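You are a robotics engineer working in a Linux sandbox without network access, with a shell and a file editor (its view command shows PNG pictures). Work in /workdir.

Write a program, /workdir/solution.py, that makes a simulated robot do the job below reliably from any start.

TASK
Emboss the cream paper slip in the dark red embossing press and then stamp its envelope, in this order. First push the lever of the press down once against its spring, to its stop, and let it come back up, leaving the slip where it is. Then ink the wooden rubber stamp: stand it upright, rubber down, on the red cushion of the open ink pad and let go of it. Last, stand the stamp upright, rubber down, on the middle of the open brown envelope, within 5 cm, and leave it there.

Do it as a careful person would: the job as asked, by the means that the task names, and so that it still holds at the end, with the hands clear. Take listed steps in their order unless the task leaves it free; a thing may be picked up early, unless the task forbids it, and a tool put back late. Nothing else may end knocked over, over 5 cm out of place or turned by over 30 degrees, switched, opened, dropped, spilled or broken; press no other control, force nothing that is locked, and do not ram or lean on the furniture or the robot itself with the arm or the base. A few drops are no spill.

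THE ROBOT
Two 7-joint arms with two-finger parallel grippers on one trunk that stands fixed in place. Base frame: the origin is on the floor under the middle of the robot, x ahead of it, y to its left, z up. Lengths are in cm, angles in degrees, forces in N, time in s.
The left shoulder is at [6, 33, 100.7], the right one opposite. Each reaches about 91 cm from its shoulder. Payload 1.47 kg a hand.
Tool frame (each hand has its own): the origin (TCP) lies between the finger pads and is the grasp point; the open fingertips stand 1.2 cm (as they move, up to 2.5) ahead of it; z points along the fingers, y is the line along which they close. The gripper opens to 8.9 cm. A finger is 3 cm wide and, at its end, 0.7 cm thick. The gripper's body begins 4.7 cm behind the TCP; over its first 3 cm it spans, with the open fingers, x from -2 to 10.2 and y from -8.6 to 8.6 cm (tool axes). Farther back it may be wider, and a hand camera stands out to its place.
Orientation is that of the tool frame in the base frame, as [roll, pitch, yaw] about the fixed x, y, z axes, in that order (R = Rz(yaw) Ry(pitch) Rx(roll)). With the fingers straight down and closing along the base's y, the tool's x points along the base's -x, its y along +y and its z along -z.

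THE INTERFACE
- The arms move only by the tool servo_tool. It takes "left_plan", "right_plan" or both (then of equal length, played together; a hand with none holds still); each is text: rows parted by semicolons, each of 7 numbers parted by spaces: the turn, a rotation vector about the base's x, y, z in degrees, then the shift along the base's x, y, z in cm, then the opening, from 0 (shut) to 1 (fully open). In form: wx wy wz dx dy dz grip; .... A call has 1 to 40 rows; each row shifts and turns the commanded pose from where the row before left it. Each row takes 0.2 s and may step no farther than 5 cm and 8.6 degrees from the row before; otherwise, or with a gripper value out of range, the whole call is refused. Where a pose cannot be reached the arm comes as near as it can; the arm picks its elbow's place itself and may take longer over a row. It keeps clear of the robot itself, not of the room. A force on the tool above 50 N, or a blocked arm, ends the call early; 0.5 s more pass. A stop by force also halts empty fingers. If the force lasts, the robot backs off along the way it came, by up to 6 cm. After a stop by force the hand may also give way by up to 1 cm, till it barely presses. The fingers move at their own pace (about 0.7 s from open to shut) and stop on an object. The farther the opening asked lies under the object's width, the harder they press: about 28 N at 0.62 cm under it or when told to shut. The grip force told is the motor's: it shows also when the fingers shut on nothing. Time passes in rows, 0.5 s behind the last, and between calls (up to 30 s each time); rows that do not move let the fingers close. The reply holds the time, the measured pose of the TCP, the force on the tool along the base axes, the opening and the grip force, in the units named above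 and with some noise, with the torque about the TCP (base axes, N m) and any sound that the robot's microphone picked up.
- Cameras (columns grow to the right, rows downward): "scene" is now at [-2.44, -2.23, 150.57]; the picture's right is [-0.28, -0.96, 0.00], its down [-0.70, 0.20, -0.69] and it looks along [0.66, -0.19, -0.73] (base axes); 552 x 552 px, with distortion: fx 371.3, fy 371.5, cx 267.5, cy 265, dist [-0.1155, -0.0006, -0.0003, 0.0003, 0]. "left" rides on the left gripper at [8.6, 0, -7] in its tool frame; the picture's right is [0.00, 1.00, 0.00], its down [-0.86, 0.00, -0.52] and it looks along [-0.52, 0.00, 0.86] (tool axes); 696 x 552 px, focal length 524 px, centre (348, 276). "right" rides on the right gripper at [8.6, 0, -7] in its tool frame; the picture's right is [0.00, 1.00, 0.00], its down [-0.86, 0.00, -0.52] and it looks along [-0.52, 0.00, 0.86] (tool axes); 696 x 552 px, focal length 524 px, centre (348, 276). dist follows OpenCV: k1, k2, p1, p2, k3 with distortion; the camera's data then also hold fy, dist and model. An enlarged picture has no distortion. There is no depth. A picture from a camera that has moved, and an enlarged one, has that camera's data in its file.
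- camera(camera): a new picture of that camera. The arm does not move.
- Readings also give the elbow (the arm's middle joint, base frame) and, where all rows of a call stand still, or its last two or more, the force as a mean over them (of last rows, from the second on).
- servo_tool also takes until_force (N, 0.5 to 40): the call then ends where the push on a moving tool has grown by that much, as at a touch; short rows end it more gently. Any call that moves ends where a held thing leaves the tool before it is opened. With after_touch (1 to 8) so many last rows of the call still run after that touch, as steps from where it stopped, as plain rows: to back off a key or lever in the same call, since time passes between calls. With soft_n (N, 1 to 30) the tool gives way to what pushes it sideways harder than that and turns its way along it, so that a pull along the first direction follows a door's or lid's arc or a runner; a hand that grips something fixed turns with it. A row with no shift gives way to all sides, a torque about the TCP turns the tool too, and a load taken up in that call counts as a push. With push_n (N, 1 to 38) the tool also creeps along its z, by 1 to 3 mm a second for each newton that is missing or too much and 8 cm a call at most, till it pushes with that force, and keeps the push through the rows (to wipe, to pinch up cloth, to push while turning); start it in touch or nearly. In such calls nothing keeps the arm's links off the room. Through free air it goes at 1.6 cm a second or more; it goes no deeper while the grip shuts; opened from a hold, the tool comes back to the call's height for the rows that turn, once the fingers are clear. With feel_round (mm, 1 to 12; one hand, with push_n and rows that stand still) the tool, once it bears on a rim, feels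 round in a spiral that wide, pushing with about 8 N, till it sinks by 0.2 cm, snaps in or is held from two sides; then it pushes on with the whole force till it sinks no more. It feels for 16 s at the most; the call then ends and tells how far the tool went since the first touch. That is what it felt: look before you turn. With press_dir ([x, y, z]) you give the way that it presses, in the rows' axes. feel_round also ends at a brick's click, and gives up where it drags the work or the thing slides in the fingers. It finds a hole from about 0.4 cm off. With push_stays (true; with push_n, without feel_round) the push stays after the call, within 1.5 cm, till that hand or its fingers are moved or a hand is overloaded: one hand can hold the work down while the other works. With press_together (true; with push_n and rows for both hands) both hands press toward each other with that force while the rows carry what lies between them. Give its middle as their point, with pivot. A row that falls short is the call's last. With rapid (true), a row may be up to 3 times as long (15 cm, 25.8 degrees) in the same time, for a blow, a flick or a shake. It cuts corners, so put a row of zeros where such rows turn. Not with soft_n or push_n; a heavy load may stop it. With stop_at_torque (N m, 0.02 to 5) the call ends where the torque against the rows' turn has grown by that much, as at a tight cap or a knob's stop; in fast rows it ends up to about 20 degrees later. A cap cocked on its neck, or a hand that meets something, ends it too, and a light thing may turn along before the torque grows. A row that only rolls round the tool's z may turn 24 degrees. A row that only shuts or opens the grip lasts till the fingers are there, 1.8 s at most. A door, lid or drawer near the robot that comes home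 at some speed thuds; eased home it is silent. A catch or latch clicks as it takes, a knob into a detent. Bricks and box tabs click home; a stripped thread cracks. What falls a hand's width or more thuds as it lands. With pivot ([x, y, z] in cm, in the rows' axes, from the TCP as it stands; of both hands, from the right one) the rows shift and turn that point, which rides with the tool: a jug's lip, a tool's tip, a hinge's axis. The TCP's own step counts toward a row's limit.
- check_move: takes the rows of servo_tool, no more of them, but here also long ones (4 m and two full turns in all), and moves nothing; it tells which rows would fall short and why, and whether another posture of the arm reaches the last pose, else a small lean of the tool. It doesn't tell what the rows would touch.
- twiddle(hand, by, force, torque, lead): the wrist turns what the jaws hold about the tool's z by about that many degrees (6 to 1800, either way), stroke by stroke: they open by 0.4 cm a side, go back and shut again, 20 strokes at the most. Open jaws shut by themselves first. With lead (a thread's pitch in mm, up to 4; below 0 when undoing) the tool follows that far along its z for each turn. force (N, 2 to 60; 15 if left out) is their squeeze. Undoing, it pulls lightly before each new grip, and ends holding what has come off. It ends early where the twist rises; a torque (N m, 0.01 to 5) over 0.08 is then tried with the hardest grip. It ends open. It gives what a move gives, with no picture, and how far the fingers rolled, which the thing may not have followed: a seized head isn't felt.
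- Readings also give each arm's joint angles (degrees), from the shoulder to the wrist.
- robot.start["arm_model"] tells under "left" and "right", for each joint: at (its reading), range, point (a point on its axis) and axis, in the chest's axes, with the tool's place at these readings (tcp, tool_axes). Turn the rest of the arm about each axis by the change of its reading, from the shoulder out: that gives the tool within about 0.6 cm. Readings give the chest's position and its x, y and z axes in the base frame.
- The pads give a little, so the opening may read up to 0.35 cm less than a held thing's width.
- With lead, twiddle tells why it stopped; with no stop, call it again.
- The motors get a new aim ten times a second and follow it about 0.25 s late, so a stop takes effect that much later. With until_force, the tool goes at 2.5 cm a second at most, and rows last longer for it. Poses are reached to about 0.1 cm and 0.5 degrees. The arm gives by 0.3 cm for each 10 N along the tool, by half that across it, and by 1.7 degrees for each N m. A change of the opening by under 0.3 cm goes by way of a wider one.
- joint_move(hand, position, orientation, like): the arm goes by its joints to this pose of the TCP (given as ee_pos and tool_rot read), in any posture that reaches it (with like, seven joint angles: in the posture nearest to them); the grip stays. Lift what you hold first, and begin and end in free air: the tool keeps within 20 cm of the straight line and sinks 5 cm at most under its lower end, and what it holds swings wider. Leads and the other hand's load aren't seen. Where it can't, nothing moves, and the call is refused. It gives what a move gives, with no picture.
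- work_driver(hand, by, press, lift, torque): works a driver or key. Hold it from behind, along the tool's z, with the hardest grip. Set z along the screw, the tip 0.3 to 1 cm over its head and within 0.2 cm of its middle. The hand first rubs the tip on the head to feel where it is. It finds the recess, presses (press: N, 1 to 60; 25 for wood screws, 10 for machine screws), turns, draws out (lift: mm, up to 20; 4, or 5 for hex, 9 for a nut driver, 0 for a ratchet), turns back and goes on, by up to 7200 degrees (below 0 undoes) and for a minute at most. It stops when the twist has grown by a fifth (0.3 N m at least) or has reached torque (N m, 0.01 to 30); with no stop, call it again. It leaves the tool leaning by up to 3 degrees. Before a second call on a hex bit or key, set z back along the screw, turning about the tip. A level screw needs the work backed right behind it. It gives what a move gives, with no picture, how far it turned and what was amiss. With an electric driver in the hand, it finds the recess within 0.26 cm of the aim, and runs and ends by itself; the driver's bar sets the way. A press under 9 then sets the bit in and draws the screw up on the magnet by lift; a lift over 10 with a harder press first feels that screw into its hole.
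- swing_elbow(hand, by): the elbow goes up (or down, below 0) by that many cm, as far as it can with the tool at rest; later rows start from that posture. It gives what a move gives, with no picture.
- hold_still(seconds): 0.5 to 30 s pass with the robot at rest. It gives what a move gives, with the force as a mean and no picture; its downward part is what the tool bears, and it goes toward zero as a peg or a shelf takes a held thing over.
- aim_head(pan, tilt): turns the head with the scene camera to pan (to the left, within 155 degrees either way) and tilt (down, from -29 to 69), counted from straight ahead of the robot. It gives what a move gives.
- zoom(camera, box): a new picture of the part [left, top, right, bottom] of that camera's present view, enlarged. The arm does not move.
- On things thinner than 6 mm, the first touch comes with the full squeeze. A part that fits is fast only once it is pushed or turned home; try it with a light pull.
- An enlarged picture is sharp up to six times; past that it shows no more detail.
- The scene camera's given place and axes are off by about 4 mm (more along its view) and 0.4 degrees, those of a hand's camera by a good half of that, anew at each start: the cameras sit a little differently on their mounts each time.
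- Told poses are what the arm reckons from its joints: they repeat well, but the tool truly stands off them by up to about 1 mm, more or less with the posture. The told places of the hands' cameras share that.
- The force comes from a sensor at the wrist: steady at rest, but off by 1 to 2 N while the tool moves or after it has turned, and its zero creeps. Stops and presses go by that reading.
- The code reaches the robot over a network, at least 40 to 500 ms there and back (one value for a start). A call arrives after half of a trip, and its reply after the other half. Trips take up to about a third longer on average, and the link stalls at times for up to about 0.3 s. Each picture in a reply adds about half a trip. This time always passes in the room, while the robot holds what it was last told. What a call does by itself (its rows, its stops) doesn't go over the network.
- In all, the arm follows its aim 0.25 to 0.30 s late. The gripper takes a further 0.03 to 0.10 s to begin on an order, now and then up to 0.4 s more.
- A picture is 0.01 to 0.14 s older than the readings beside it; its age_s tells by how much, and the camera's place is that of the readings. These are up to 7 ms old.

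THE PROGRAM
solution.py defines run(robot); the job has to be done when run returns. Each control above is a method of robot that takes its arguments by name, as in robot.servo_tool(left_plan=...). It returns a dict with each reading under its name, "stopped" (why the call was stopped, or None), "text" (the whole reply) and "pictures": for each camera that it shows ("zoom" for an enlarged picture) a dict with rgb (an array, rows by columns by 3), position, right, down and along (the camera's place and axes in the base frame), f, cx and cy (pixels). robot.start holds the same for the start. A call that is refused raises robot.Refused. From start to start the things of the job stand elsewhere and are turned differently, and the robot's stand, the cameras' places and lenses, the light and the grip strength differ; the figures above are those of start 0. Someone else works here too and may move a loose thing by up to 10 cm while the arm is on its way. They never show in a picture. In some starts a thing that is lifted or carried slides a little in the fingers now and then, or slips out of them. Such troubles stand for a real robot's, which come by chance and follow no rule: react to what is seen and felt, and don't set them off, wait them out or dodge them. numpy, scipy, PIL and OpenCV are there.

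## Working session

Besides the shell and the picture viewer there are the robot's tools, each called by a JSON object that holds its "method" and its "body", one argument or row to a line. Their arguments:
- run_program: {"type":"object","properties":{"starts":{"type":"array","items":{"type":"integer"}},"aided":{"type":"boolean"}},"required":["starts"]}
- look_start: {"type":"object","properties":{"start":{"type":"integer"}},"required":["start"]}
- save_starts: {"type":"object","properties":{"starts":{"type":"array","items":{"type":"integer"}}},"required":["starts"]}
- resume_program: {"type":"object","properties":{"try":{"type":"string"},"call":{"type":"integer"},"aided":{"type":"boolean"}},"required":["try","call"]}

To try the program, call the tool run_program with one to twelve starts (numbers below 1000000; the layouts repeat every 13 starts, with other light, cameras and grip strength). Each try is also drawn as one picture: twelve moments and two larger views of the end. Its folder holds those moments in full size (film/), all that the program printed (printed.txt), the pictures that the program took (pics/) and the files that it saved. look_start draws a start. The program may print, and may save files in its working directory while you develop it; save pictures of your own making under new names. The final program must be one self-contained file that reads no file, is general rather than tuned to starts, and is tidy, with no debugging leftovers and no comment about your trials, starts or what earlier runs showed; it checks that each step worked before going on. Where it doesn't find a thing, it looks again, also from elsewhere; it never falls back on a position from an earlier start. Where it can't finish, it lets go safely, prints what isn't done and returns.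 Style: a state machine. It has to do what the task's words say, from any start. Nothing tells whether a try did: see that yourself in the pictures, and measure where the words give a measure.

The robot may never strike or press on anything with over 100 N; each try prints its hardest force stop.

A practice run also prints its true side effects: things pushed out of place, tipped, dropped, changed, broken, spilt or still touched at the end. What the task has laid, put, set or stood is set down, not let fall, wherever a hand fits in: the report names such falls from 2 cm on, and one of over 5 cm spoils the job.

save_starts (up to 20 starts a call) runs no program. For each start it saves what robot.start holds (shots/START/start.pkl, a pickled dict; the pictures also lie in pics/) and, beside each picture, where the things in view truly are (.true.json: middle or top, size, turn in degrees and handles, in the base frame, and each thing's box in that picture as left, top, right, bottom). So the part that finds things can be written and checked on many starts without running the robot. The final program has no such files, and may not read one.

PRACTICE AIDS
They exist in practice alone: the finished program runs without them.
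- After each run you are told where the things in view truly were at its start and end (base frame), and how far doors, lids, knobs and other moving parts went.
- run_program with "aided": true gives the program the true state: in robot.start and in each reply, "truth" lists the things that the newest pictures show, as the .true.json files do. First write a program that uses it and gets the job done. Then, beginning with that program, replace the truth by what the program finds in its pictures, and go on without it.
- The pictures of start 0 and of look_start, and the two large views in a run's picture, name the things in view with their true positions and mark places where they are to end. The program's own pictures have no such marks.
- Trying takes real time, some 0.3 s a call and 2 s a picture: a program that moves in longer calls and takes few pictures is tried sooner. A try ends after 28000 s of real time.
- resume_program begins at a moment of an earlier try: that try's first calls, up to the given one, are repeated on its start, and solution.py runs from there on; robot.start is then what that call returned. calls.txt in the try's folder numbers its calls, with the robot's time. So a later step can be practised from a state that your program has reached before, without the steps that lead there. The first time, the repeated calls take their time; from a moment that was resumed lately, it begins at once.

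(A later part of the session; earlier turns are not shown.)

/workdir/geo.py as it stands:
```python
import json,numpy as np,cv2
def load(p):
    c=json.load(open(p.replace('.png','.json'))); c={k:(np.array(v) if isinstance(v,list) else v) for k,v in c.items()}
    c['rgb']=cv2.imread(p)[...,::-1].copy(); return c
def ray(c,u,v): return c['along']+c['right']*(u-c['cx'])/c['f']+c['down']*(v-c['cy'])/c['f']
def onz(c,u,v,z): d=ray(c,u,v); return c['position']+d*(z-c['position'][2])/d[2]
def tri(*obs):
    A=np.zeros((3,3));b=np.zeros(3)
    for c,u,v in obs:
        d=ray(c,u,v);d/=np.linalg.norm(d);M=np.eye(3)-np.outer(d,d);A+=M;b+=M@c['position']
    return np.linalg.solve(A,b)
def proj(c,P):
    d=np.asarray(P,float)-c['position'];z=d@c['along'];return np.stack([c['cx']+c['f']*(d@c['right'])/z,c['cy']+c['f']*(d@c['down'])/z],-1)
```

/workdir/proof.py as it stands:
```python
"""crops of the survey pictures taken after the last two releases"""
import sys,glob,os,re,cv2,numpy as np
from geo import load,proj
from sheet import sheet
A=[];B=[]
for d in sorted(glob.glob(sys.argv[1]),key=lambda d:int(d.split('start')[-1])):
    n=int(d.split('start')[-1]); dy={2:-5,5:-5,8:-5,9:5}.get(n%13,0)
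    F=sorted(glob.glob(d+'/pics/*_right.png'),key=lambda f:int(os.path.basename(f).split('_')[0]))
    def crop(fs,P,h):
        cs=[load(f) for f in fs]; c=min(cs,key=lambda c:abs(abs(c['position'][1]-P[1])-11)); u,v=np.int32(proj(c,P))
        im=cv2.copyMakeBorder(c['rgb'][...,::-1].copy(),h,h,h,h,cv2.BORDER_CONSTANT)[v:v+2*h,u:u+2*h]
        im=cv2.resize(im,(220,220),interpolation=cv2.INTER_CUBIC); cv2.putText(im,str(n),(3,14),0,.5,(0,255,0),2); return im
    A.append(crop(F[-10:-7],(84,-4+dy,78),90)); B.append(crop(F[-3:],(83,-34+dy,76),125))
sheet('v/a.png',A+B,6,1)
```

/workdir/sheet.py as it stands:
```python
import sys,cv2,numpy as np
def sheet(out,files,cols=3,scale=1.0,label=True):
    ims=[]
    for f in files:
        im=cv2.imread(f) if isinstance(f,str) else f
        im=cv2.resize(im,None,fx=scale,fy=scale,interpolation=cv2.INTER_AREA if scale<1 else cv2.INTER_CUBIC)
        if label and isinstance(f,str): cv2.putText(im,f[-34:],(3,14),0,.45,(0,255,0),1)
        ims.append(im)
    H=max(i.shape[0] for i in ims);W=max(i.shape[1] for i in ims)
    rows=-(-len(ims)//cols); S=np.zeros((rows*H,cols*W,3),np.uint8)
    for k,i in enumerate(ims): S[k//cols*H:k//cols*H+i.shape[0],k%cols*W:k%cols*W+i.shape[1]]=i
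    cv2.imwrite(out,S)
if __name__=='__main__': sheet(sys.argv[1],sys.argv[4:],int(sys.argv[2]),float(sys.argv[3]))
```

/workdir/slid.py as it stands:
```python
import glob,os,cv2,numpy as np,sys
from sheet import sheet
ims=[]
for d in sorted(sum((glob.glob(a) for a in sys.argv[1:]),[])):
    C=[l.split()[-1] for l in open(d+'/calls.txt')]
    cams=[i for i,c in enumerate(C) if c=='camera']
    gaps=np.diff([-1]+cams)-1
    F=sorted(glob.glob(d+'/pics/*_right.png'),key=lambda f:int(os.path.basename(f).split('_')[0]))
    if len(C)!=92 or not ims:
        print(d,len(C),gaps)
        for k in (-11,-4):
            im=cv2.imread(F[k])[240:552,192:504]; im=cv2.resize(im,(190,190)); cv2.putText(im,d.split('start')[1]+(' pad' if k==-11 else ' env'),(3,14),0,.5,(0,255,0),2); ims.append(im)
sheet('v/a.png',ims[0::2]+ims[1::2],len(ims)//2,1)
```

View /workdir/v/a.png

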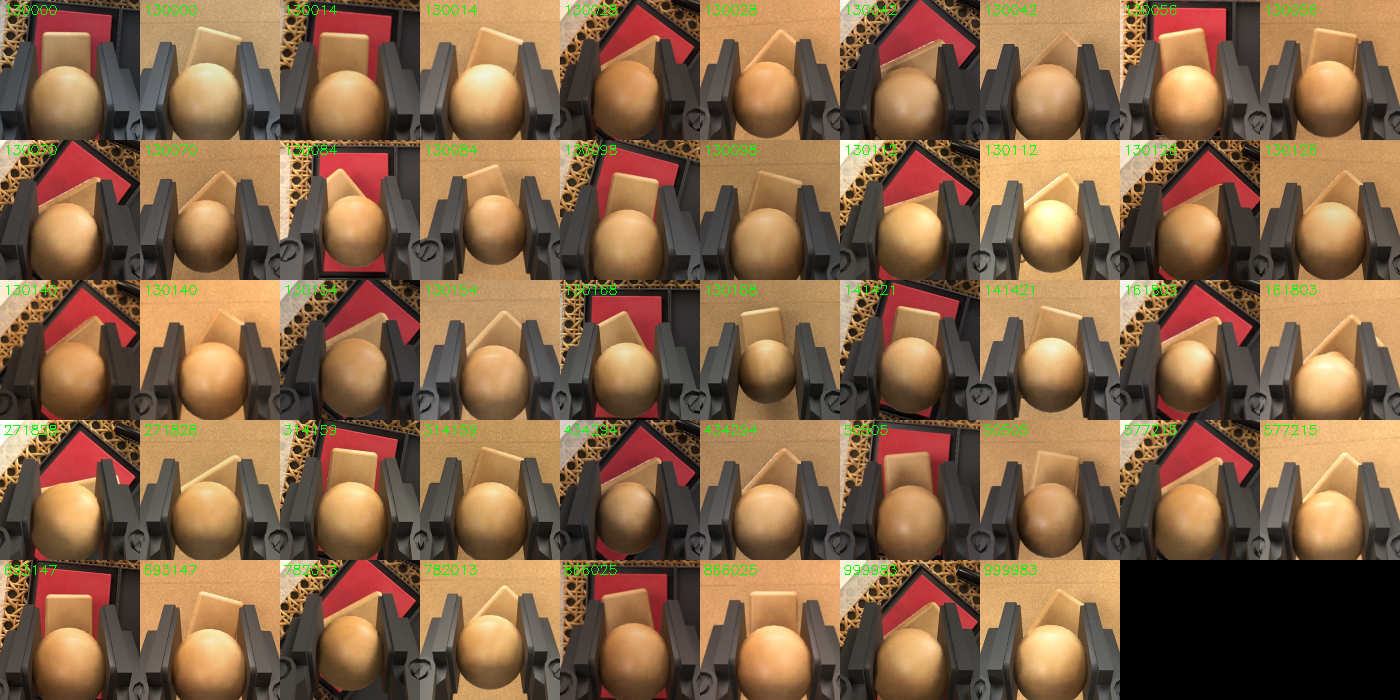

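{"method": "run_program", "body": {
  "starts": [260006,260008,260009,260012,390002,390005,520003,520010,650001,650007,780004,780011]
}}

```text
start 260006: the program ran to its end; ended at 151 s after 92 calls; force stops 0; side effects: none; picture: runs/015_start260006/film.png
truly, at the start (base frame, cm): embosser lever middle [64.9, -10.0, 84.6], turned to -24.0 degrees (shut -24.0, open 1.0); rubber stamp middle [81.2, -18.6, 78.9], turned -100.0 degrees; ink pad middle [84.0, -4.0, 75.6], turned 180.0 degrees; open kraft envelope middle [83.8, -34.0, 75.0], turned 180.0 degrees; right tape on the garden painting middle [55.2, -29.6, 75.0], turned -91.0 degrees; bottom tape on the garden painting middle [61.7, -21.5, 75.1], turned 178.0 degrees; garden painting middle [60.7, -29.7, 75.0], turned 180.0 degrees; top tape on the garden painting middle [59.0, -37.8, 75.1], turned 179.0 degrees; cream paper scrap middle [64.2, -10.0, 76.2], turned 180.0 degrees; right tape on the yellow painting middle [55.4, -44.6, 75.0], turned -90.0 degrees; left tape on the garden painting middle [66.2, -30.3, 75.0], turned -90.0 degrees; card embosser middle [65.0, -10.0, 77.5], turned -90.0 degrees; yellow painting middle [60.8, -44.2, 75.0], turned 180.0 degrees
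truly, at the end (base frame, cm): embosser lever middle [64.9, -10.0, 84.6], turned to -24.0 degrees (shut -24.0, open 1.0); rubber stamp middle [81.7, -33.8, 79.0], turned -159.0 degrees; ink pad middle [84.0, -4.1, 75.6], turned -180.0 degrees; open kraft envelope middle [83.9, -34.0, 75.0], turned 180.0 degrees; cream paper scrap middle [64.2, -10.0, 76.2], turned 180.0 degrees; card embosser middle [65.0, -10.0, 77.5], turned -90.0 degrees; magenta pencil middle [74.0, 6.7, 78.0], turned 7.0 degrees; size seven round brush middle [68.3, 1.3, 75.3], turned 8.0 degrees; striped paper straw middle [90.5, -25.5, 85.2], turned -180.0 degrees; size double zero fine brush middle [66.8, 2.0, 75.2], turned -173.0 degrees; lentil doughnut middle [69.1, 6.6, 76.6]; lentil doughnut middle [64.0, 6.4, 76.7]; bottom tape on the garden painting middle [61.7, -21.5, 75.1], turned 178.0 degrees; ink pad lid middle [84.0, -11.3, 75.3], turned to 180.0 degrees (shut 0.0, open 180.0); steel bowl middle [66.5, 8.3, 76.6], turned 180.0 degrees; flared glass middle [90.3, -24.1, 82.4], turned 180.0 degrees
truly, parts that move: embosser lever turns from -24 (shut) to 1 (open) degrees: -24 at the start, -24 to -0.2 on the way, -24 at the end; ink pad lid turns from 0 (shut) to 180 (open) degrees: 180 at the start, 180 to 180 on the way, 180 at the end
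The slip is embossed and the lever is back up.
The stamp stands on the ink cushion.
The stamp stands on the envelope.

start 260008: the program ran to its end; ended at 134 s after 92 calls; force stops 0; side effects: none; picture: runs/015_start260008/film.png
truly, at the start (base frame, cm): embosser lever middle [64.9, -15.0, 84.6], turned to -24.0 degrees (shut -24.0, open 1.0); rubber stamp middle [81.0, -24.9, 78.9], turned 103.0 degrees; ink pad middle [84.0, -9.0, 75.6], turned 180.0 degrees; open kraft envelope middle [83.8, -39.0, 75.0], turned 180.0 degrees; lentil doughnut middle [64.0, 1.4, 76.7]; chutney cup middle [66.9, 6.3, 77.1], turned 180.0 degrees; steel bowl middle [66.5, 3.3, 76.6], turned 180.0 degrees; size double zero fine brush middle [66.7, -3.0, 75.2], turned -173.0 degrees; lentil doughnut middle [69.1, 1.6, 76.6]; size seven round brush middle [68.3, -3.7, 75.3], turned 8.0 degrees; cream paper scrap middle [64.2, -15.0, 76.2], turned 180.0 degrees
truly, at the end (base frame, cm): embosser lever middle [64.9, -15.0, 84.6], turned to -24.0 degrees (shut -24.0, open 1.0); rubber stamp middle [81.8, -38.3, 79.0], turned 148.0 degrees; ink pad middle [84.1, -9.0, 75.6], turned 180.0 degrees; open kraft envelope middle [83.9, -39.0, 75.0], turned 180.0 degrees; magenta pencil middle [74.0, 1.7, 78.0], turned 7.0 degrees; cream paper scrap middle [64.2, -15.0, 76.2], turned 180.0 degrees; card embosser middle [65.0, -15.0, 77.5], turned -90.0 degrees; size seven round brush middle [68.3, -3.7, 75.3], turned 8.0 degrees; lentil doughnut middle [69.1, 1.6, 76.6]; lentil doughnut middle [64.0, 1.4, 76.7]; size double zero fine brush middle [66.7, -3.0, 75.2], turned -173.0 degrees; steel bowl middle [66.5, 3.3, 76.6], turned 180.0 degrees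; chutney cup middle [66.9, 6.3, 77.1], turned 180.0 degrees; top tape on the unfinished painting middle [82.1, -2.3, 75.1], turned 180.0 degrees; ink pad lid middle [84.1, -16.3, 75.3], turned to 180.0 degrees (shut 0.0, open 180.0); striped paper straw middle [90.5, -30.5, 85.2], turned -180.0 degrees
truly, parts that move: embosser lever turns from -24 (shut) to 1 (open) degrees: -24 at the start, -24 to -0.2 on the way, -24 at the end; ink pad lid turns from 0 (shut) to 180 (open) degrees: 180 at the start, 180 to 180 on the way, 180 at the end
The slip is embossed and the lever is back up.
The stamp stands on the ink cushion.
The stamp stands on the envelope.

start 260009: the program ran to its end; ended at 140 s after 92 calls; force stops 0; side effects: none; picture: runs/015_start260009/film.png
truly, at the start (base frame, cm): embosser lever middle [64.9, -5.0, 84.6], turned to -24.0 degrees (shut -24.0, open 1.0); rubber stamp middle [77.7, -16.0, 78.9], turned 101.0 degrees; ink pad middle [84.0, 1.0, 75.6], turned 180.0 degrees; open kraft envelope middle [83.8, -29.0, 75.0], turned 180.0 degrees
truly, at the end (base frame, cm): embosser lever middle [64.9, -5.0, 84.6], turned to -24.0 degrees (shut -24.0, open 1.0); rubber stamp middle [81.6, -29.1, 79.0], turned 140.0 degrees; ink pad middle [84.0, 0.9, 75.6], turned 180.0 degrees; open kraft envelope middle [83.9, -29.0, 75.0], turned 180.0 degrees; cream paper scrap middle [64.2, -5.0, 76.2], turned 180.0 degrees; striped paper straw middle [90.5, -20.5, 85.2], turned -180.0 degrees; card embosser middle [65.0, -5.0, 77.5], turned -90.0 degrees; bottom tape on the garden painting middle [61.7, -16.5, 75.1], turned 178.0 degrees; flared glass middle [90.3, -19.1, 82.4], turned 180.0 degrees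; size seven round brush middle [68.3, 6.3, 75.3], turned 8.0 degrees; ink pad lid middle [84.0, -6.3, 75.3], turned to 180.0 degrees (shut 0.0, open 180.0); left tape on the garden painting middle [66.2, -25.3, 75.0], turned -90.0 degrees; magenta pencil middle [74.0, 11.7, 78.0], turned 7.0 degrees; size double zero fine brush middle [66.8, 7.0, 75.2], turned -173.0 degrees; garden painting middle [60.7, -24.7, 75.0], turned 180.0 degrees; lentil doughnut middle [69.1, 11.6, 76.6]
truly, parts that move: embosser lever turns from -24 (shut) to 1 (open) degrees: -24 at the start, -24 to -0.2 on the way, -24 at the end; ink pad lid turns from 0 (shut) to 180 (open) degrees: 180 at the start, 180 to 180 on the way, 180 at the end
The slip is embossed and the lever is back up.
The stamp stands on the ink cushion.
The stamp stands on the envelope.

start 260012: the program ran to its end; ended at 158 s after 93 calls; force stops 0; side effects: none; picture: runs/015_start260012/film.png
truly, at the start (base frame, cm): embosser lever middle [64.9, -10.0, 84.6], turned to -24.0 degrees (shut -24.0, open 1.0); rubber stamp middle [81.4, -20.6, 78.9], turned 67.0 degrees; ink pad middle [84.0, -4.0, 75.6], turned 180.0 degrees; open kraft envelope middle [83.8, -34.0, 75.0], turned 180.0 degrees; right tape on the garden painting middle [55.2, -29.6, 75.0], turned -91.0 degrees; garden painting middle [60.7, -29.7, 75.0], turned 180.0 degrees; bottom tape on the garden painting middle [61.7, -21.5, 75.1], turned 178.0 degrees; top tape on the garden painting middle [59.0, -37.8, 75.1], turned 179.0 degrees; right tape on the yellow painting middle [55.4, -44.6, 75.0], turned -90.0 degrees; cream paper scrap middle [64.2, -10.0, 76.2], turned 180.0 degrees; left tape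 on the garden painting middle [66.2, -30.3, 75.0], turned -90.0 degrees; lentil doughnut middle [64.0, 6.4, 76.7]; card embosser middle [65.0, -10.0, 77.5], turned -90.0 degrees; yellow painting middle [60.8, -44.2, 75.0], turned 180.0 degrees; chutney cup middle [66.9, 11.3, 77.1], turned 180.0 degrees; steel bowl middle [66.5, 8.3, 76.6], turned 180.0 degrees
truly, at the end (base frame, cm): embosser lever middle [64.9, -10.0, 84.6], turned to -24.0 degrees (shut -24.0, open 1.0); rubber stamp middle [81.6, -33.6, 79.0], turned 7.0 degrees; ink pad middle [83.9, -4.1, 75.6], turned 180.0 degrees; open kraft envelope middle [83.9, -34.0, 75.0], turned -180.0 degrees; cream paper scrap middle [64.2, -10.0, 76.2], turned 180.0 degrees; card embosser middle [65.0, -10.0, 77.5], turned -90.0 degrees; magenta pencil middle [74.0, 6.7, 78.0], turned 7.0 degrees; size seven round brush middle [68.3, 1.3, 75.3], turned 8.0 degrees; striped paper straw middle [90.5, -25.5, 85.2], turned -180.0 degrees; size double zero fine brush middle [66.8, 2.0, 75.2], turned -173.0 degrees; lentil doughnut middle [69.1, 6.6, 76.6]; lentil doughnut middle [64.0, 6.4, 76.7]; bottom tape on the garden painting middle [61.7, -21.5, 75.1], turned 178.0 degrees; ink pad lid middle [83.9, -11.3, 75.3], turned to 180.0 degrees (shut 0.0, open 180.0); flared glass middle [90.3, -24.1, 82.4], turned 180.0 degrees; steel bowl middle [66.5, 8.3, 76.6], turned 180.0 degrees
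truly, parts that move: embosser lever turns from -24 (shut) to 1 (open) degrees: -24 at the start, -24 to -0.2 on the way, -24 at the end; ink pad lid turns from 0 (shut) to 180 (open) degrees: 180 at the start, 180 to 180 on the way, 180 at the end
The slip is embossed and the lever is back up.
The stamp stands on the ink cushion.
The stamp stands on the envelope.

start 390002: the program ran to its end; ended at 133 s after 92 calls; force stops 0; side effects: none; picture: runs/015_start390002/film.png
truly, at the start (base frame, cm): embosser lever middle [64.9, -15.0, 84.6], turned to -24.0 degrees (shut -24.0, open 1.0); rubber stamp middle [70.3, -40.2, 78.9], turned -101.0 degrees; ink pad middle [84.0, -9.0, 75.6], turned 180.0 degrees; open kraft envelope middle [83.8, -39.0, 75.0], turned 180.0 degrees; lentil doughnut middle [64.0, 1.4, 76.7]
truly, at the end (base frame, cm): embosser lever middle [64.9, -15.0, 84.6], turned to -24.0 degrees (shut -24.0, open 1.0); rubber stamp middle [81.6, -38.8, 79.0], turned -45.0 degrees; ink pad middle [84.0, -9.0, 75.6], turned 180.0 degrees; open kraft envelope middle [83.9, -39.0, 75.0], turned 180.0 degrees; magenta pencil middle [74.0, 1.7, 78.0], turned 7.0 degrees; cream paper scrap middle [64.2, -15.0, 76.2], turned 180.0 degrees; card embosser middle [65.0, -15.0, 77.5], turned -90.0 degrees; lentil doughnut middle [69.1, 1.6, 76.6]; size seven round brush middle [68.3, -3.7, 75.3], turned 8.0 degrees; lentil doughnut middle [64.0, 1.4, 76.7]; size double zero fine brush middle [66.7, -3.0, 75.2], turned -173.0 degrees; steel bowl middle [66.5, 3.3, 76.6], turned 180.0 degrees; chutney cup middle [66.9, 6.3, 77.1], turned 180.0 degrees; top tape on the unfinished painting middle [82.1, -2.3, 75.1],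 turned 180.0 degrees; ink pad lid middle [84.0, -16.2, 75.3], turned to 180.0 degrees (shut 0.0, open 180.0); striped paper straw middle [90.5, -30.5, 85.2], turned -180.0 degrees
truly, parts that move: embosser lever turns from -24 (shut) to 1 (open) degrees: -24 at the start, -24 to -0.2 on the way, -24 at the end; ink pad lid turns from 0 (shut) to 180 (open) degrees: 180 at the start, 180 to 180 on the way, 180 at the end
The slip is embossed and the lever is back up.
The stamp stands on the ink cushion.
The stamp stands on the envelope.

start 390005: the program ran to its end; ended at 168 s after 92 calls; force stops 0; side effects: none; picture: runs/015_start390005/film.png
truly, at the start (base frame, cm): embosser lever middle [64.9, -15.0, 84.6], turned to -24.0 degrees (shut -24.0, open 1.0); rubber stamp middle [71.8, -39.1, 78.9], turned 78.0 degrees; ink pad middle [84.0, -9.0, 75.6], turned -180.0 degrees; open kraft envelope middle [83.9, -39.0, 75.0], turned 180.0 degrees; right tape on the garden painting middle [55.3, -34.6, 75.0], turned -90.0 degrees; right tape on the yellow painting middle [55.4, -49.5, 75.0], turned -90.0 degrees; top tape on the garden painting middle [59.1, -42.8, 75.1], turned 179.0 degrees; garden painting middle [60.7, -34.7, 75.0], turned 180.0 degrees
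truly, at the end (base frame, cm): embosser lever middle [64.9, -15.0, 84.6], turned to -24.0 degrees (shut -24.0, open 1.0); rubber stamp middle [81.4, -38.8, 79.0], turned 134.0 degrees; ink pad middle [84.0, -8.9, 75.6], turned -180.0 degrees; open kraft envelope middle [83.8, -38.9, 75.0], turned -180.0 degrees; magenta pencil middle [74.0, 1.7, 78.0], turned 7.0 degrees; cream paper scrap middle [64.2, -15.0, 76.2], turned 180.0 degrees; card embosser middle [65.0, -15.0, 77.5], turned -90.0 degrees; size seven round brush middle [68.3, -3.7, 75.3], turned 8.0 degrees; lentil doughnut middle [69.1, 1.6, 76.6]; lentil doughnut middle [64.0, 1.4, 76.7]; size double zero fine brush middle [66.8, -3.0, 75.2], turned -173.0 degrees; steel bowl middle [66.5, 3.3, 76.6], turned 180.0 degrees; chutney cup middle [66.9, 6.4, 77.1], turned 180.0 degrees; top tape on the unfinished painting middle [82.1, -2.3, 75.1], turned 180.0 degrees; ink pad lid middle [84.0, -16.2, 75.3], turned to 180.0 degrees (shut 0.0, open 180.0); striped paper straw middle [90.5, -30.5, 85.2], turned -180.0 degrees
truly, parts that move: embosser lever turns from -24 (shut) to 1 (open) degrees: -24 at the start, -24 to -0.3 on the way, -24 at the end; ink pad lid turns from 0 (shut) to 180 (open) degrees: 180 at the start, 180 to 180 on the way, 180 at the end
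The slip is embossed and the lever is back up.
The stamp stands on the ink cushion.
The stamp stands on the envelope.

start 520003: the program ran to its end; ended at 159 s after 92 calls; force stops 0; side effects: none; picture: runs/015_start520003/film.png
truly, at the start (base frame, cm): embosser lever middle [64.9, -10.0, 84.6], turned to -24.0 degrees (shut -24.0, open 1.0); rubber stamp middle [72.0, -27.1, 78.9], turned 85.0 degrees; ink pad middle [84.0, -4.0, 75.6], turned 180.0 degrees; open kraft envelope middle [83.8, -34.0, 75.0], turned 180.0 degrees; right tape on the garden painting middle [55.2, -29.6, 75.0], turned -91.0 degrees; garden painting middle [60.7, -29.7, 75.0], turned 180.0 degrees; bottom tape on the garden painting middle [61.7, -21.5, 75.1], turned 178.0 degrees; top tape on the garden painting middle [59.0, -37.8, 75.1], turned 179.0 degrees; right tape on the yellow painting middle [55.4, -44.6, 75.0], turned -90.0 degrees; cream paper scrap middle [64.2, -10.0, 76.2], turned 180.0 degrees; left tape on the garden painting middle [66.2, -30.3, 75.0], turned -90.0 degrees; card embosser middle [65.0, -10.0, 77.5], turned -90.0 degrees; yellow painting middle [60.8, -44.2, 75.0], turned 180.0 degrees
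truly, at the end (base frame, cm): embosser lever middle [64.9, -10.0, 84.6], turned to -24.0 degrees (shut -24.0, open 1.0); rubber stamp middle [81.6, -33.8, 79.0], turned 134.0 degrees; ink pad middle [84.0, -4.0, 75.6], turned 180.0 degrees; open kraft envelope middle [83.9, -34.0, 75.0], turned 180.0 degrees; cream paper scrap middle [64.2, -10.0, 76.2], turned 180.0 degrees; card embosser middle [65.0, -10.0, 77.5], turned -90.0 degrees; magenta pencil middle [74.0, 6.7, 78.0], turned 7.0 degrees; size seven round brush middle [68.3, 1.3, 75.3], turned 8.0 degrees; striped paper straw middle [90.5, -25.5, 85.2], turned -180.0 degrees; size double zero fine brush middle [66.8, 2.0, 75.2], turned -173.0 degrees; lentil doughnut middle [69.1, 6.6, 76.6]; lentil doughnut middle [64.0, 6.4, 76.7]; bottom tape on the garden painting middle [61.7, -21.5, 75.1], turned 178.0 degrees; ink pad lid middle [84.0, -11.2, 75.3], turned to 180.0 degrees (shut 0.0, open 180.0); flared glass middle [90.3, -24.1, 82.4], turned 180.0 degrees; steel bowl middle [66.5, 8.3, 76.6], turned 180.0 degrees
truly, parts that move: embosser lever turns from -24 (shut) to 1 (open) degrees: -24 at the start, -24 to -0.3 on the way, -24 at the end; ink pad lid turns from 0 (shut) to 180 (open) degrees: 180 at the start, 180 to 180 on the way, 180 at the end
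The slip is embossed and the lever is back up.
The stamp stands on the ink cushion.
The stamp stands on the envelope.

start 520010: the program ran to its end; ended at 161 s after 93 calls; force stops 0; side effects: none; picture: runs/015_start520010/film.png
truly, at the start (base frame, cm): embosser lever middle [64.9, -10.0, 84.6], turned to -24.0 degrees (shut -24.0, open 1.0); rubber stamp middle [79.2, -21.5, 78.9], turned 116.0 degrees; ink pad middle [84.0, -4.0, 75.6], turned 180.0 degrees; open kraft envelope middle [83.8, -34.0, 75.0], turned 180.0 degrees; lentil doughnut middle [64.0, 6.4, 76.7]; chutney cup middle [66.9, 11.3, 77.1], turned 180.0 degrees; steel bowl middle [66.5, 8.3, 76.6], turned 180.0 degrees
truly, at the end (base frame, cm): embosser lever middle [64.9, -10.0, 84.6], turned to -24.0 degrees (shut -24.0, open 1.0); rubber stamp middle [81.7, -32.9, 79.0], turned 148.0 degrees; ink pad middle [84.0, -4.0, 75.6], turned -180.0 degrees; open kraft envelope middle [83.9, -34.0, 75.0], turned 180.0 degrees; cream paper scrap middle [64.2, -10.0, 76.2], turned 180.0 degrees; card embosser middle [65.0, -10.0, 77.5], turned -90.0 degrees; magenta pencil middle [74.0, 6.7, 78.0], turned 7.0 degrees; size seven round brush middle [68.3, 1.3, 75.3], turned 8.0 degrees; striped paper straw middle [90.5, -25.5, 85.2], turned -180.0 degrees; size double zero fine brush middle [66.8, 2.0, 75.2], turned -173.0 degrees; lentil doughnut middle [69.1, 6.6, 76.6]; lentil doughnut middle [64.0, 6.4, 76.7]; bottom tape on the garden painting middle [61.7, -21.5, 75.1], turned 178.0 degrees; ink pad lid middle [84.0, -11.3, 75.3], turned to 180.0 degrees (shut 0.0, open 180.0); steel bowl middle [66.5, 8.3, 76.6], turned 180.0 degrees; flared glass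 middle [90.3, -24.1, 82.4], turned 180.0 degrees
truly, parts that move: embosser lever turns from -24 (shut) to 1 (open) degrees: -24 at the start, -24 to -0.2 on the way, -24 at the end; ink pad lid turns from 0 (shut) to 180 (open) degrees: 180 at the start, 180 to 180 on the way, 180 at the end
The slip is embossed and the lever is back up.
The stamp stands on the ink cushion.
The stamp stands on the envelope.

start 650001: the program ran to its end; ended at 126 s after 92 calls; force stops 0; side effects: none; picture: runs/015_start650001/film.png
truly, at the start (base frame, cm): embosser lever middle [64.9, -10.0, 84.6], turned to -24.0 degrees (shut -24.0, open 1.0); rubber stamp middle [77.0, -21.1, 78.9], turned -157.0 degrees; ink pad middle [84.0, -4.0, 75.6], turned 180.0 degrees; open kraft envelope middle [83.8, -34.0, 75.0], turned 180.0 degrees; right tape on the garden painting middle [55.2, -29.6, 75.0], turned -91.0 degrees; garden painting middle [60.7, -29.7, 75.0], turned 180.0 degrees; bottom tape on the garden painting middle [61.7, -21.5, 75.1], turned 178.0 degrees; top tape on the garden painting middle [59.0, -37.8, 75.1], turned 179.0 degrees; right tape on the yellow painting middle [55.4, -44.6, 75.0], turned -90.0 degrees; left tape on the garden painting middle [66.2, -30.3, 75.0], turned -90.0 degrees; yellow painting middle [60.8, -44.2, 75.0], turned 180.0 degrees; cream paper scrap middle [64.2, -10.0, 76.2], turned 180.0 degrees
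truly, at the end (base frame, cm): embosser lever middle [64.9, -10.0, 84.6], turned to -24.0 degrees (shut -24.0, open 1.0); rubber stamp middle [81.4, -34.4, 79.0], turned 158.0 degrees; ink pad middle [83.9, -4.1, 75.6], turned 180.0 degrees; open kraft envelope middle [83.8, -34.0, 75.0], turned -180.0 degrees; cream paper scrap middle [64.2, -10.0, 76.2], turned 180.0 degrees; card embosser middle [65.0, -10.0, 77.5], turned -90.0 degrees; magenta pencil middle [74.0, 6.7, 78.0], turned 7.0 degrees; size seven round brush middle [68.3, 1.3, 75.3], turned 8.0 degrees; striped paper straw middle [90.5, -25.5, 85.2], turned -180.0 degrees; size double zero fine brush middle [66.8, 2.0, 75.2], turned -173.0 degrees; lentil doughnut middle [69.1, 6.6, 76.6]; lentil doughnut middle [64.0, 6.4, 76.7]; bottom tape on the garden painting middle [61.7, -21.5, 75.1], turned 178.0 degrees; ink pad lid middle [83.9, -11.3, 75.3], turned to 180.0 degrees (shut 0.0, open 180.0); flared glass middle [90.3, -24.1, 82.4], turned 180.0 degrees; steel bowl middle [66.5, 8.3, 76.6], turned 180.0 degrees
truly, parts that move: embosser lever turns from -24 (shut) to 1 (open) degrees: -24 at the start, -24 to -0.2 on the way, -24 at the end; ink pad lid turns from 0 (shut) to 180 (open) degrees: 180 at the start, 180 to 180 on the way, 180 at the end
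The slip is embossed and the lever is back up.
The stamp stands on the ink cushion.
The stamp stands on the envelope.

start 650007: the program ran to its end; ended at 148 s after 93 calls; force stops 0; side effects: none; picture: runs/015_start650007/film.png
truly, at the start (base frame, cm): embosser lever middle [64.9, -10.0, 84.6], turned to -24.0 degrees (shut -24.0, open 1.0); rubber stamp middle [75.9, -23.4, 78.9], turned -178.0 degrees; ink pad middle [84.0, -4.0, 75.6], turned -180.0 degrees; open kraft envelope middle [83.9, -34.0, 75.0], turned 180.0 degrees; lentil doughnut middle [64.0, 6.4, 76.7]; chutney cup middle [66.9, 11.4, 77.1], turned 180.0 degrees; steel bowl middle [66.5, 8.3, 76.6], turned 180.0 degrees; size double zero fine brush middle [66.8, 2.0, 75.2], turned -173.0 degrees; lentil doughnut middle [69.1, 6.6, 76.6]; size seven round brush middle [68.3, 1.3, 75.3], turned 8.0 degrees; cream paper scrap middle [64.2, -10.0, 76.2], turned -180.0 degrees
truly, at the end (base frame, cm): embosser lever middle [64.9, -10.0, 84.6], turned to -24.0 degrees (shut -24.0, open 1.0); rubber stamp middle [81.6, -33.6, 79.0], turned 164.0 degrees; ink pad middle [84.0, -4.0, 75.6], turned 180.0 degrees; open kraft envelope middle [83.9, -34.0, 75.0], turned 180.0 degrees; cream paper scrap middle [64.2, -10.0, 76.2], turned -180.0 degrees; card embosser middle [65.0, -10.0, 77.5], turned -90.0 degrees; magenta pencil middle [74.0, 6.7, 78.0], turned 7.0 degrees; size seven round brush middle [68.3, 1.3, 75.3], turned 8.0 degrees; striped paper straw middle [90.5, -25.5, 85.2], turned -180.0 degrees; size double zero fine brush middle [66.8, 2.0, 75.2], turned -173.0 degrees; lentil doughnut middle [69.1, 6.6, 76.6]; lentil doughnut middle [64.0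, 6.4, 76.7]; bottom tape on the garden painting middle [61.7, -21.5, 75.1], turned 178.0 degrees; ink pad lid middle [84.0, -11.2, 75.3], turned to 180.0 degrees (shut 0.0, open 180.0); flared glass middle [90.3, -24.0, 82.4], turned 180.0 degrees; steel bowl middle [66.5, 8.3, 76.6], turned 180.0 degrees
truly, parts that move: embosser lever turns from -24 (shut) to 1 (open) degrees: -24 at the start, -24 to -0.2 on the way, -24 at the end; ink pad lid turns from 0 (shut) to 180 (open) degrees: 180 at the start, 180 to 180 on the way, 180 at the end
The slip is embossed and the lever is back up.
The stamp stands on the ink cushion.
The stamp stands on the envelope.

start 780004: the program ran to its end; ended at 159 s after 92 calls; force stops 0; side effects: none; picture: runs/015_start780004/film.png
truly, at the start (base frame, cm): embosser lever middle [64.9, -10.0, 84.6], turned to -24.0 degrees (shut -24.0, open 1.0); rubber stamp middle [70.6, -30.8, 78.9], turned 52.0 degrees; ink pad middle [84.0, -4.0, 75.6], turned 180.0 degrees; open kraft envelope middle [83.8, -34.0, 75.0], turned 180.0 degrees
truly, at the end (base frame, cm): embosser lever middle [64.9, -10.0, 84.6], turned to -24.0 degrees (shut -24.0, open 1.0); rubber stamp middle [81.5, -34.0, 79.0], turned -10.0 degrees; ink pad middle [84.0, -4.0, 75.6], turned -180.0 degrees; open kraft envelope middle [83.9, -34.0, 75.0], turned 180.0 degrees; cream paper scrap middle [64.2, -10.0, 76.2], turned 180.0 degrees; card embosser middle [65.0, -10.0, 77.5], turned -90.0 degrees; magenta pencil middle [74.0, 6.7, 78.0], turned 7.0 degrees; striped paper straw middle [90.5, -25.5, 85.2], turned -180.0 degrees; size seven round brush middle [68.3, 1.3, 75.3], turned 8.0 degrees; size double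 zero fine brush middle [66.8, 2.0, 75.2], turned -173.0 degrees; lentil doughnut middle [69.1, 6.6, 76.6]; lentil doughnut middle [64.0, 6.4, 76.7]; bottom tape on the garden painting middle [61.7, -21.5, 75.1], turned 178.0 degrees; ink pad lid middle [84.0, -11.2, 75.3], turned to 180.0 degrees (shut 0.0, open 180.0); flared glass middle [90.3, -24.1, 82.4], turned 180.0 degrees; steel bowl middle [66.5, 8.3, 76.6], turned 180.0 degrees
truly, parts that move: embosser lever turns from -24 (shut) to 1 (open) degrees: -24 at the start, -24 to -0.2 on the way, -24 at the end; ink pad lid turns from 0 (shut) to 180 (open) degrees: 180 at the start, 180 to 180 on the way, 180 at the end
The slip is embossed and the lever is back up.
The stamp stands on the ink cushion.
The stamp stands on the envelope.

start 780011: the program ran to its end; ended at 139 s after 92 calls; force stops 0; side effects: none; picture: runs/015_start780011/film.png
truly, at the start (base frame, cm): embosser lever middle [64.9, -10.0, 84.6], turned to -24.0 degrees (shut -24.0, open 1.0); rubber stamp middle [78.8, -21.7, 78.9], turned -88.0 degrees; ink pad middle [84.0, -4.0, 75.6], turned 180.0 degrees; open kraft envelope middle [83.8, -34.0, 75.0], turned 180.0 degrees
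truly, at the end (base frame, cm): embosser lever middle [64.9, -10.0, 84.6], turned to -24.0 degrees (shut -24.0, open 1.0); rubber stamp middle [81.7, -34.1, 79.0], turned -58.0 degrees; ink pad middle [84.0, -4.2, 75.6], turned 179.0 degrees; open kraft envelope middle [83.8, -34.0, 75.0], turned 180.0 degrees; cream paper scrap middle [64.2, -10.0, 76.2], turned 180.0 degrees; card embosser middle [65.0, -10.0, 77.5], turned -90.0 degrees; magenta pencil middle [74.0, 6.7, 78.0], turned 7.0 degrees; size seven round brush middle [68.3, 1.3, 75.3], turned 8.0 degrees; striped paper straw middle [90.5, -25.5, 85.2], turned -180.0 degrees; size double zero fine brush middle [66.8, 2.0, 75.2], turned -173.0 degrees; lentil doughnut middle [69.1, 6.6, 76.6]; lentil doughnut middle [64.0, 6.4, 76.7]; bottom tape on the garden painting middle [61.7, -21.5, 75.1], turned 178.0 degrees; ink pad lid middle [84.0, -11.4, 75.3], turned to 180.0 degrees (shut 0.0, open 180.0); flared glass middle [90.3, -24.1, 82.4], turned 180.0 degrees; steel bowl middle [66.5, 8.3, 76.6], turned 180.0 degrees
truly, parts that move: embosser lever turns from -24 (shut) to 1 (open) degrees: -24 at the start, -24 to -0.2 on the way, -24 at the end; ink pad lid turns from 0 (shut) to 180 (open) degrees: 180 at the start, 180 to 180 on the way, 180 at the end
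The slip is embossed and the lever is back up.
The stamp stands on the ink cushion.
The stamp stands on the envelope.
```

```bash
cd /workdir && python3 slid.py 'runs/015_*' && cp v/a.png v/slid15.png && python3 proof.py 'runs/015_*' && cmp main.py solution.py && cmp solution.py runs/015_start780011/solution.py && cmp solution.py runs/012_start130000/solution.py && echo "final = tested"
```

```text
runs/015_start260006 92 [5 2 2 2 7 4 2 2 2 2 2 4 8 2 2 2 2 2 4 8 2 2]
runs/015_start260012 93 [5 2 2 2 7 4 2 2 2 2 2 4 9 2 2 2 2 2 4 8 2 2]
runs/015_start520010 93 [5 2 2 2 7 4 2 2 2 2 2 5 8 2 2 2 2 2 4 8 2 2]
runs/015_start650007 93 [5 2 2 2 7 4 2 2 2 2 2 5 8 2 2 2 2 2 4 8 2 2]
final = tested
```

View /workdir/v/a.png

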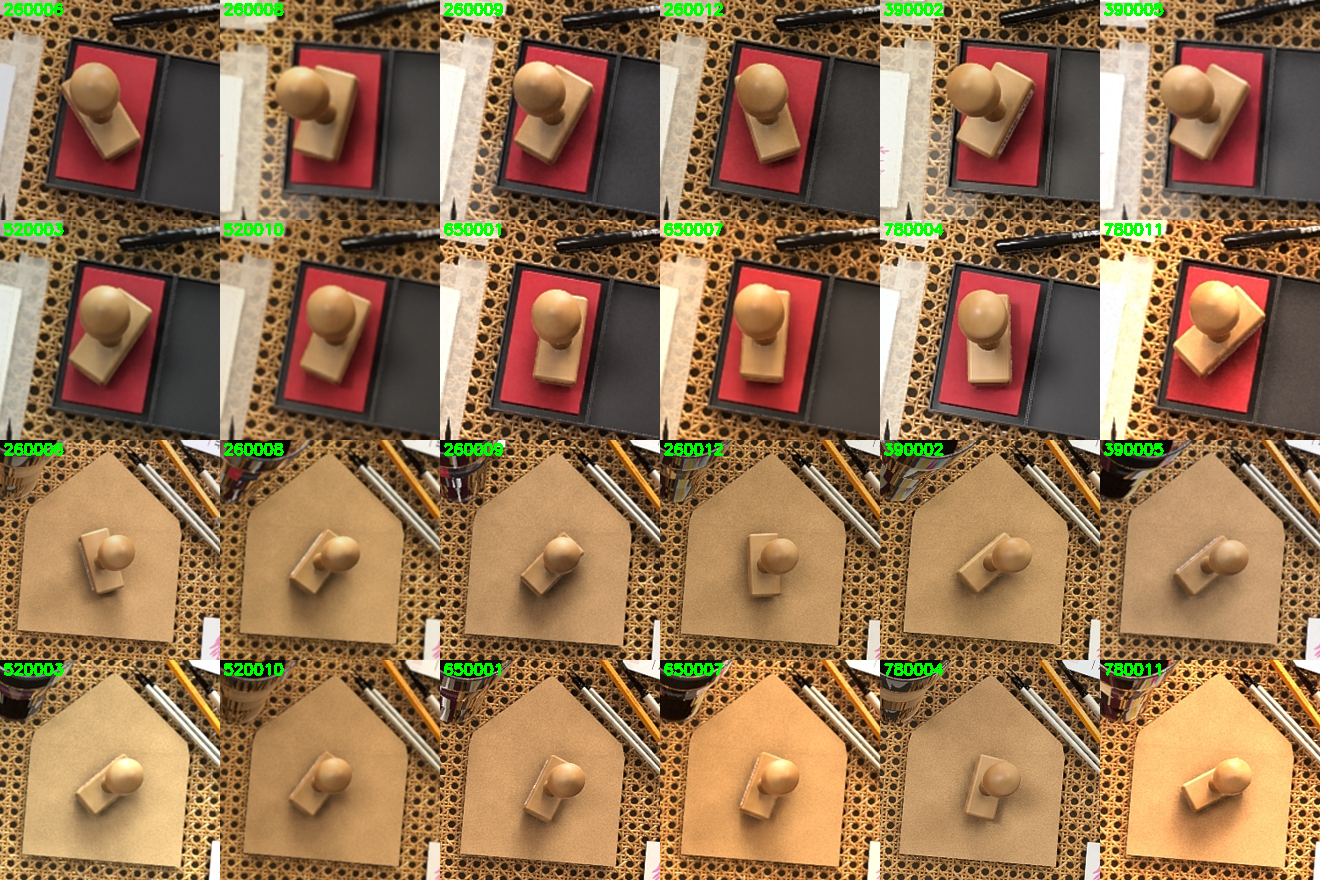

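View /workdir/v/slid15.png

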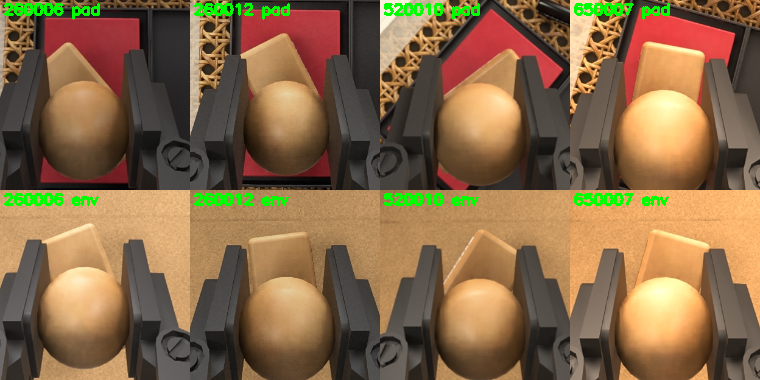

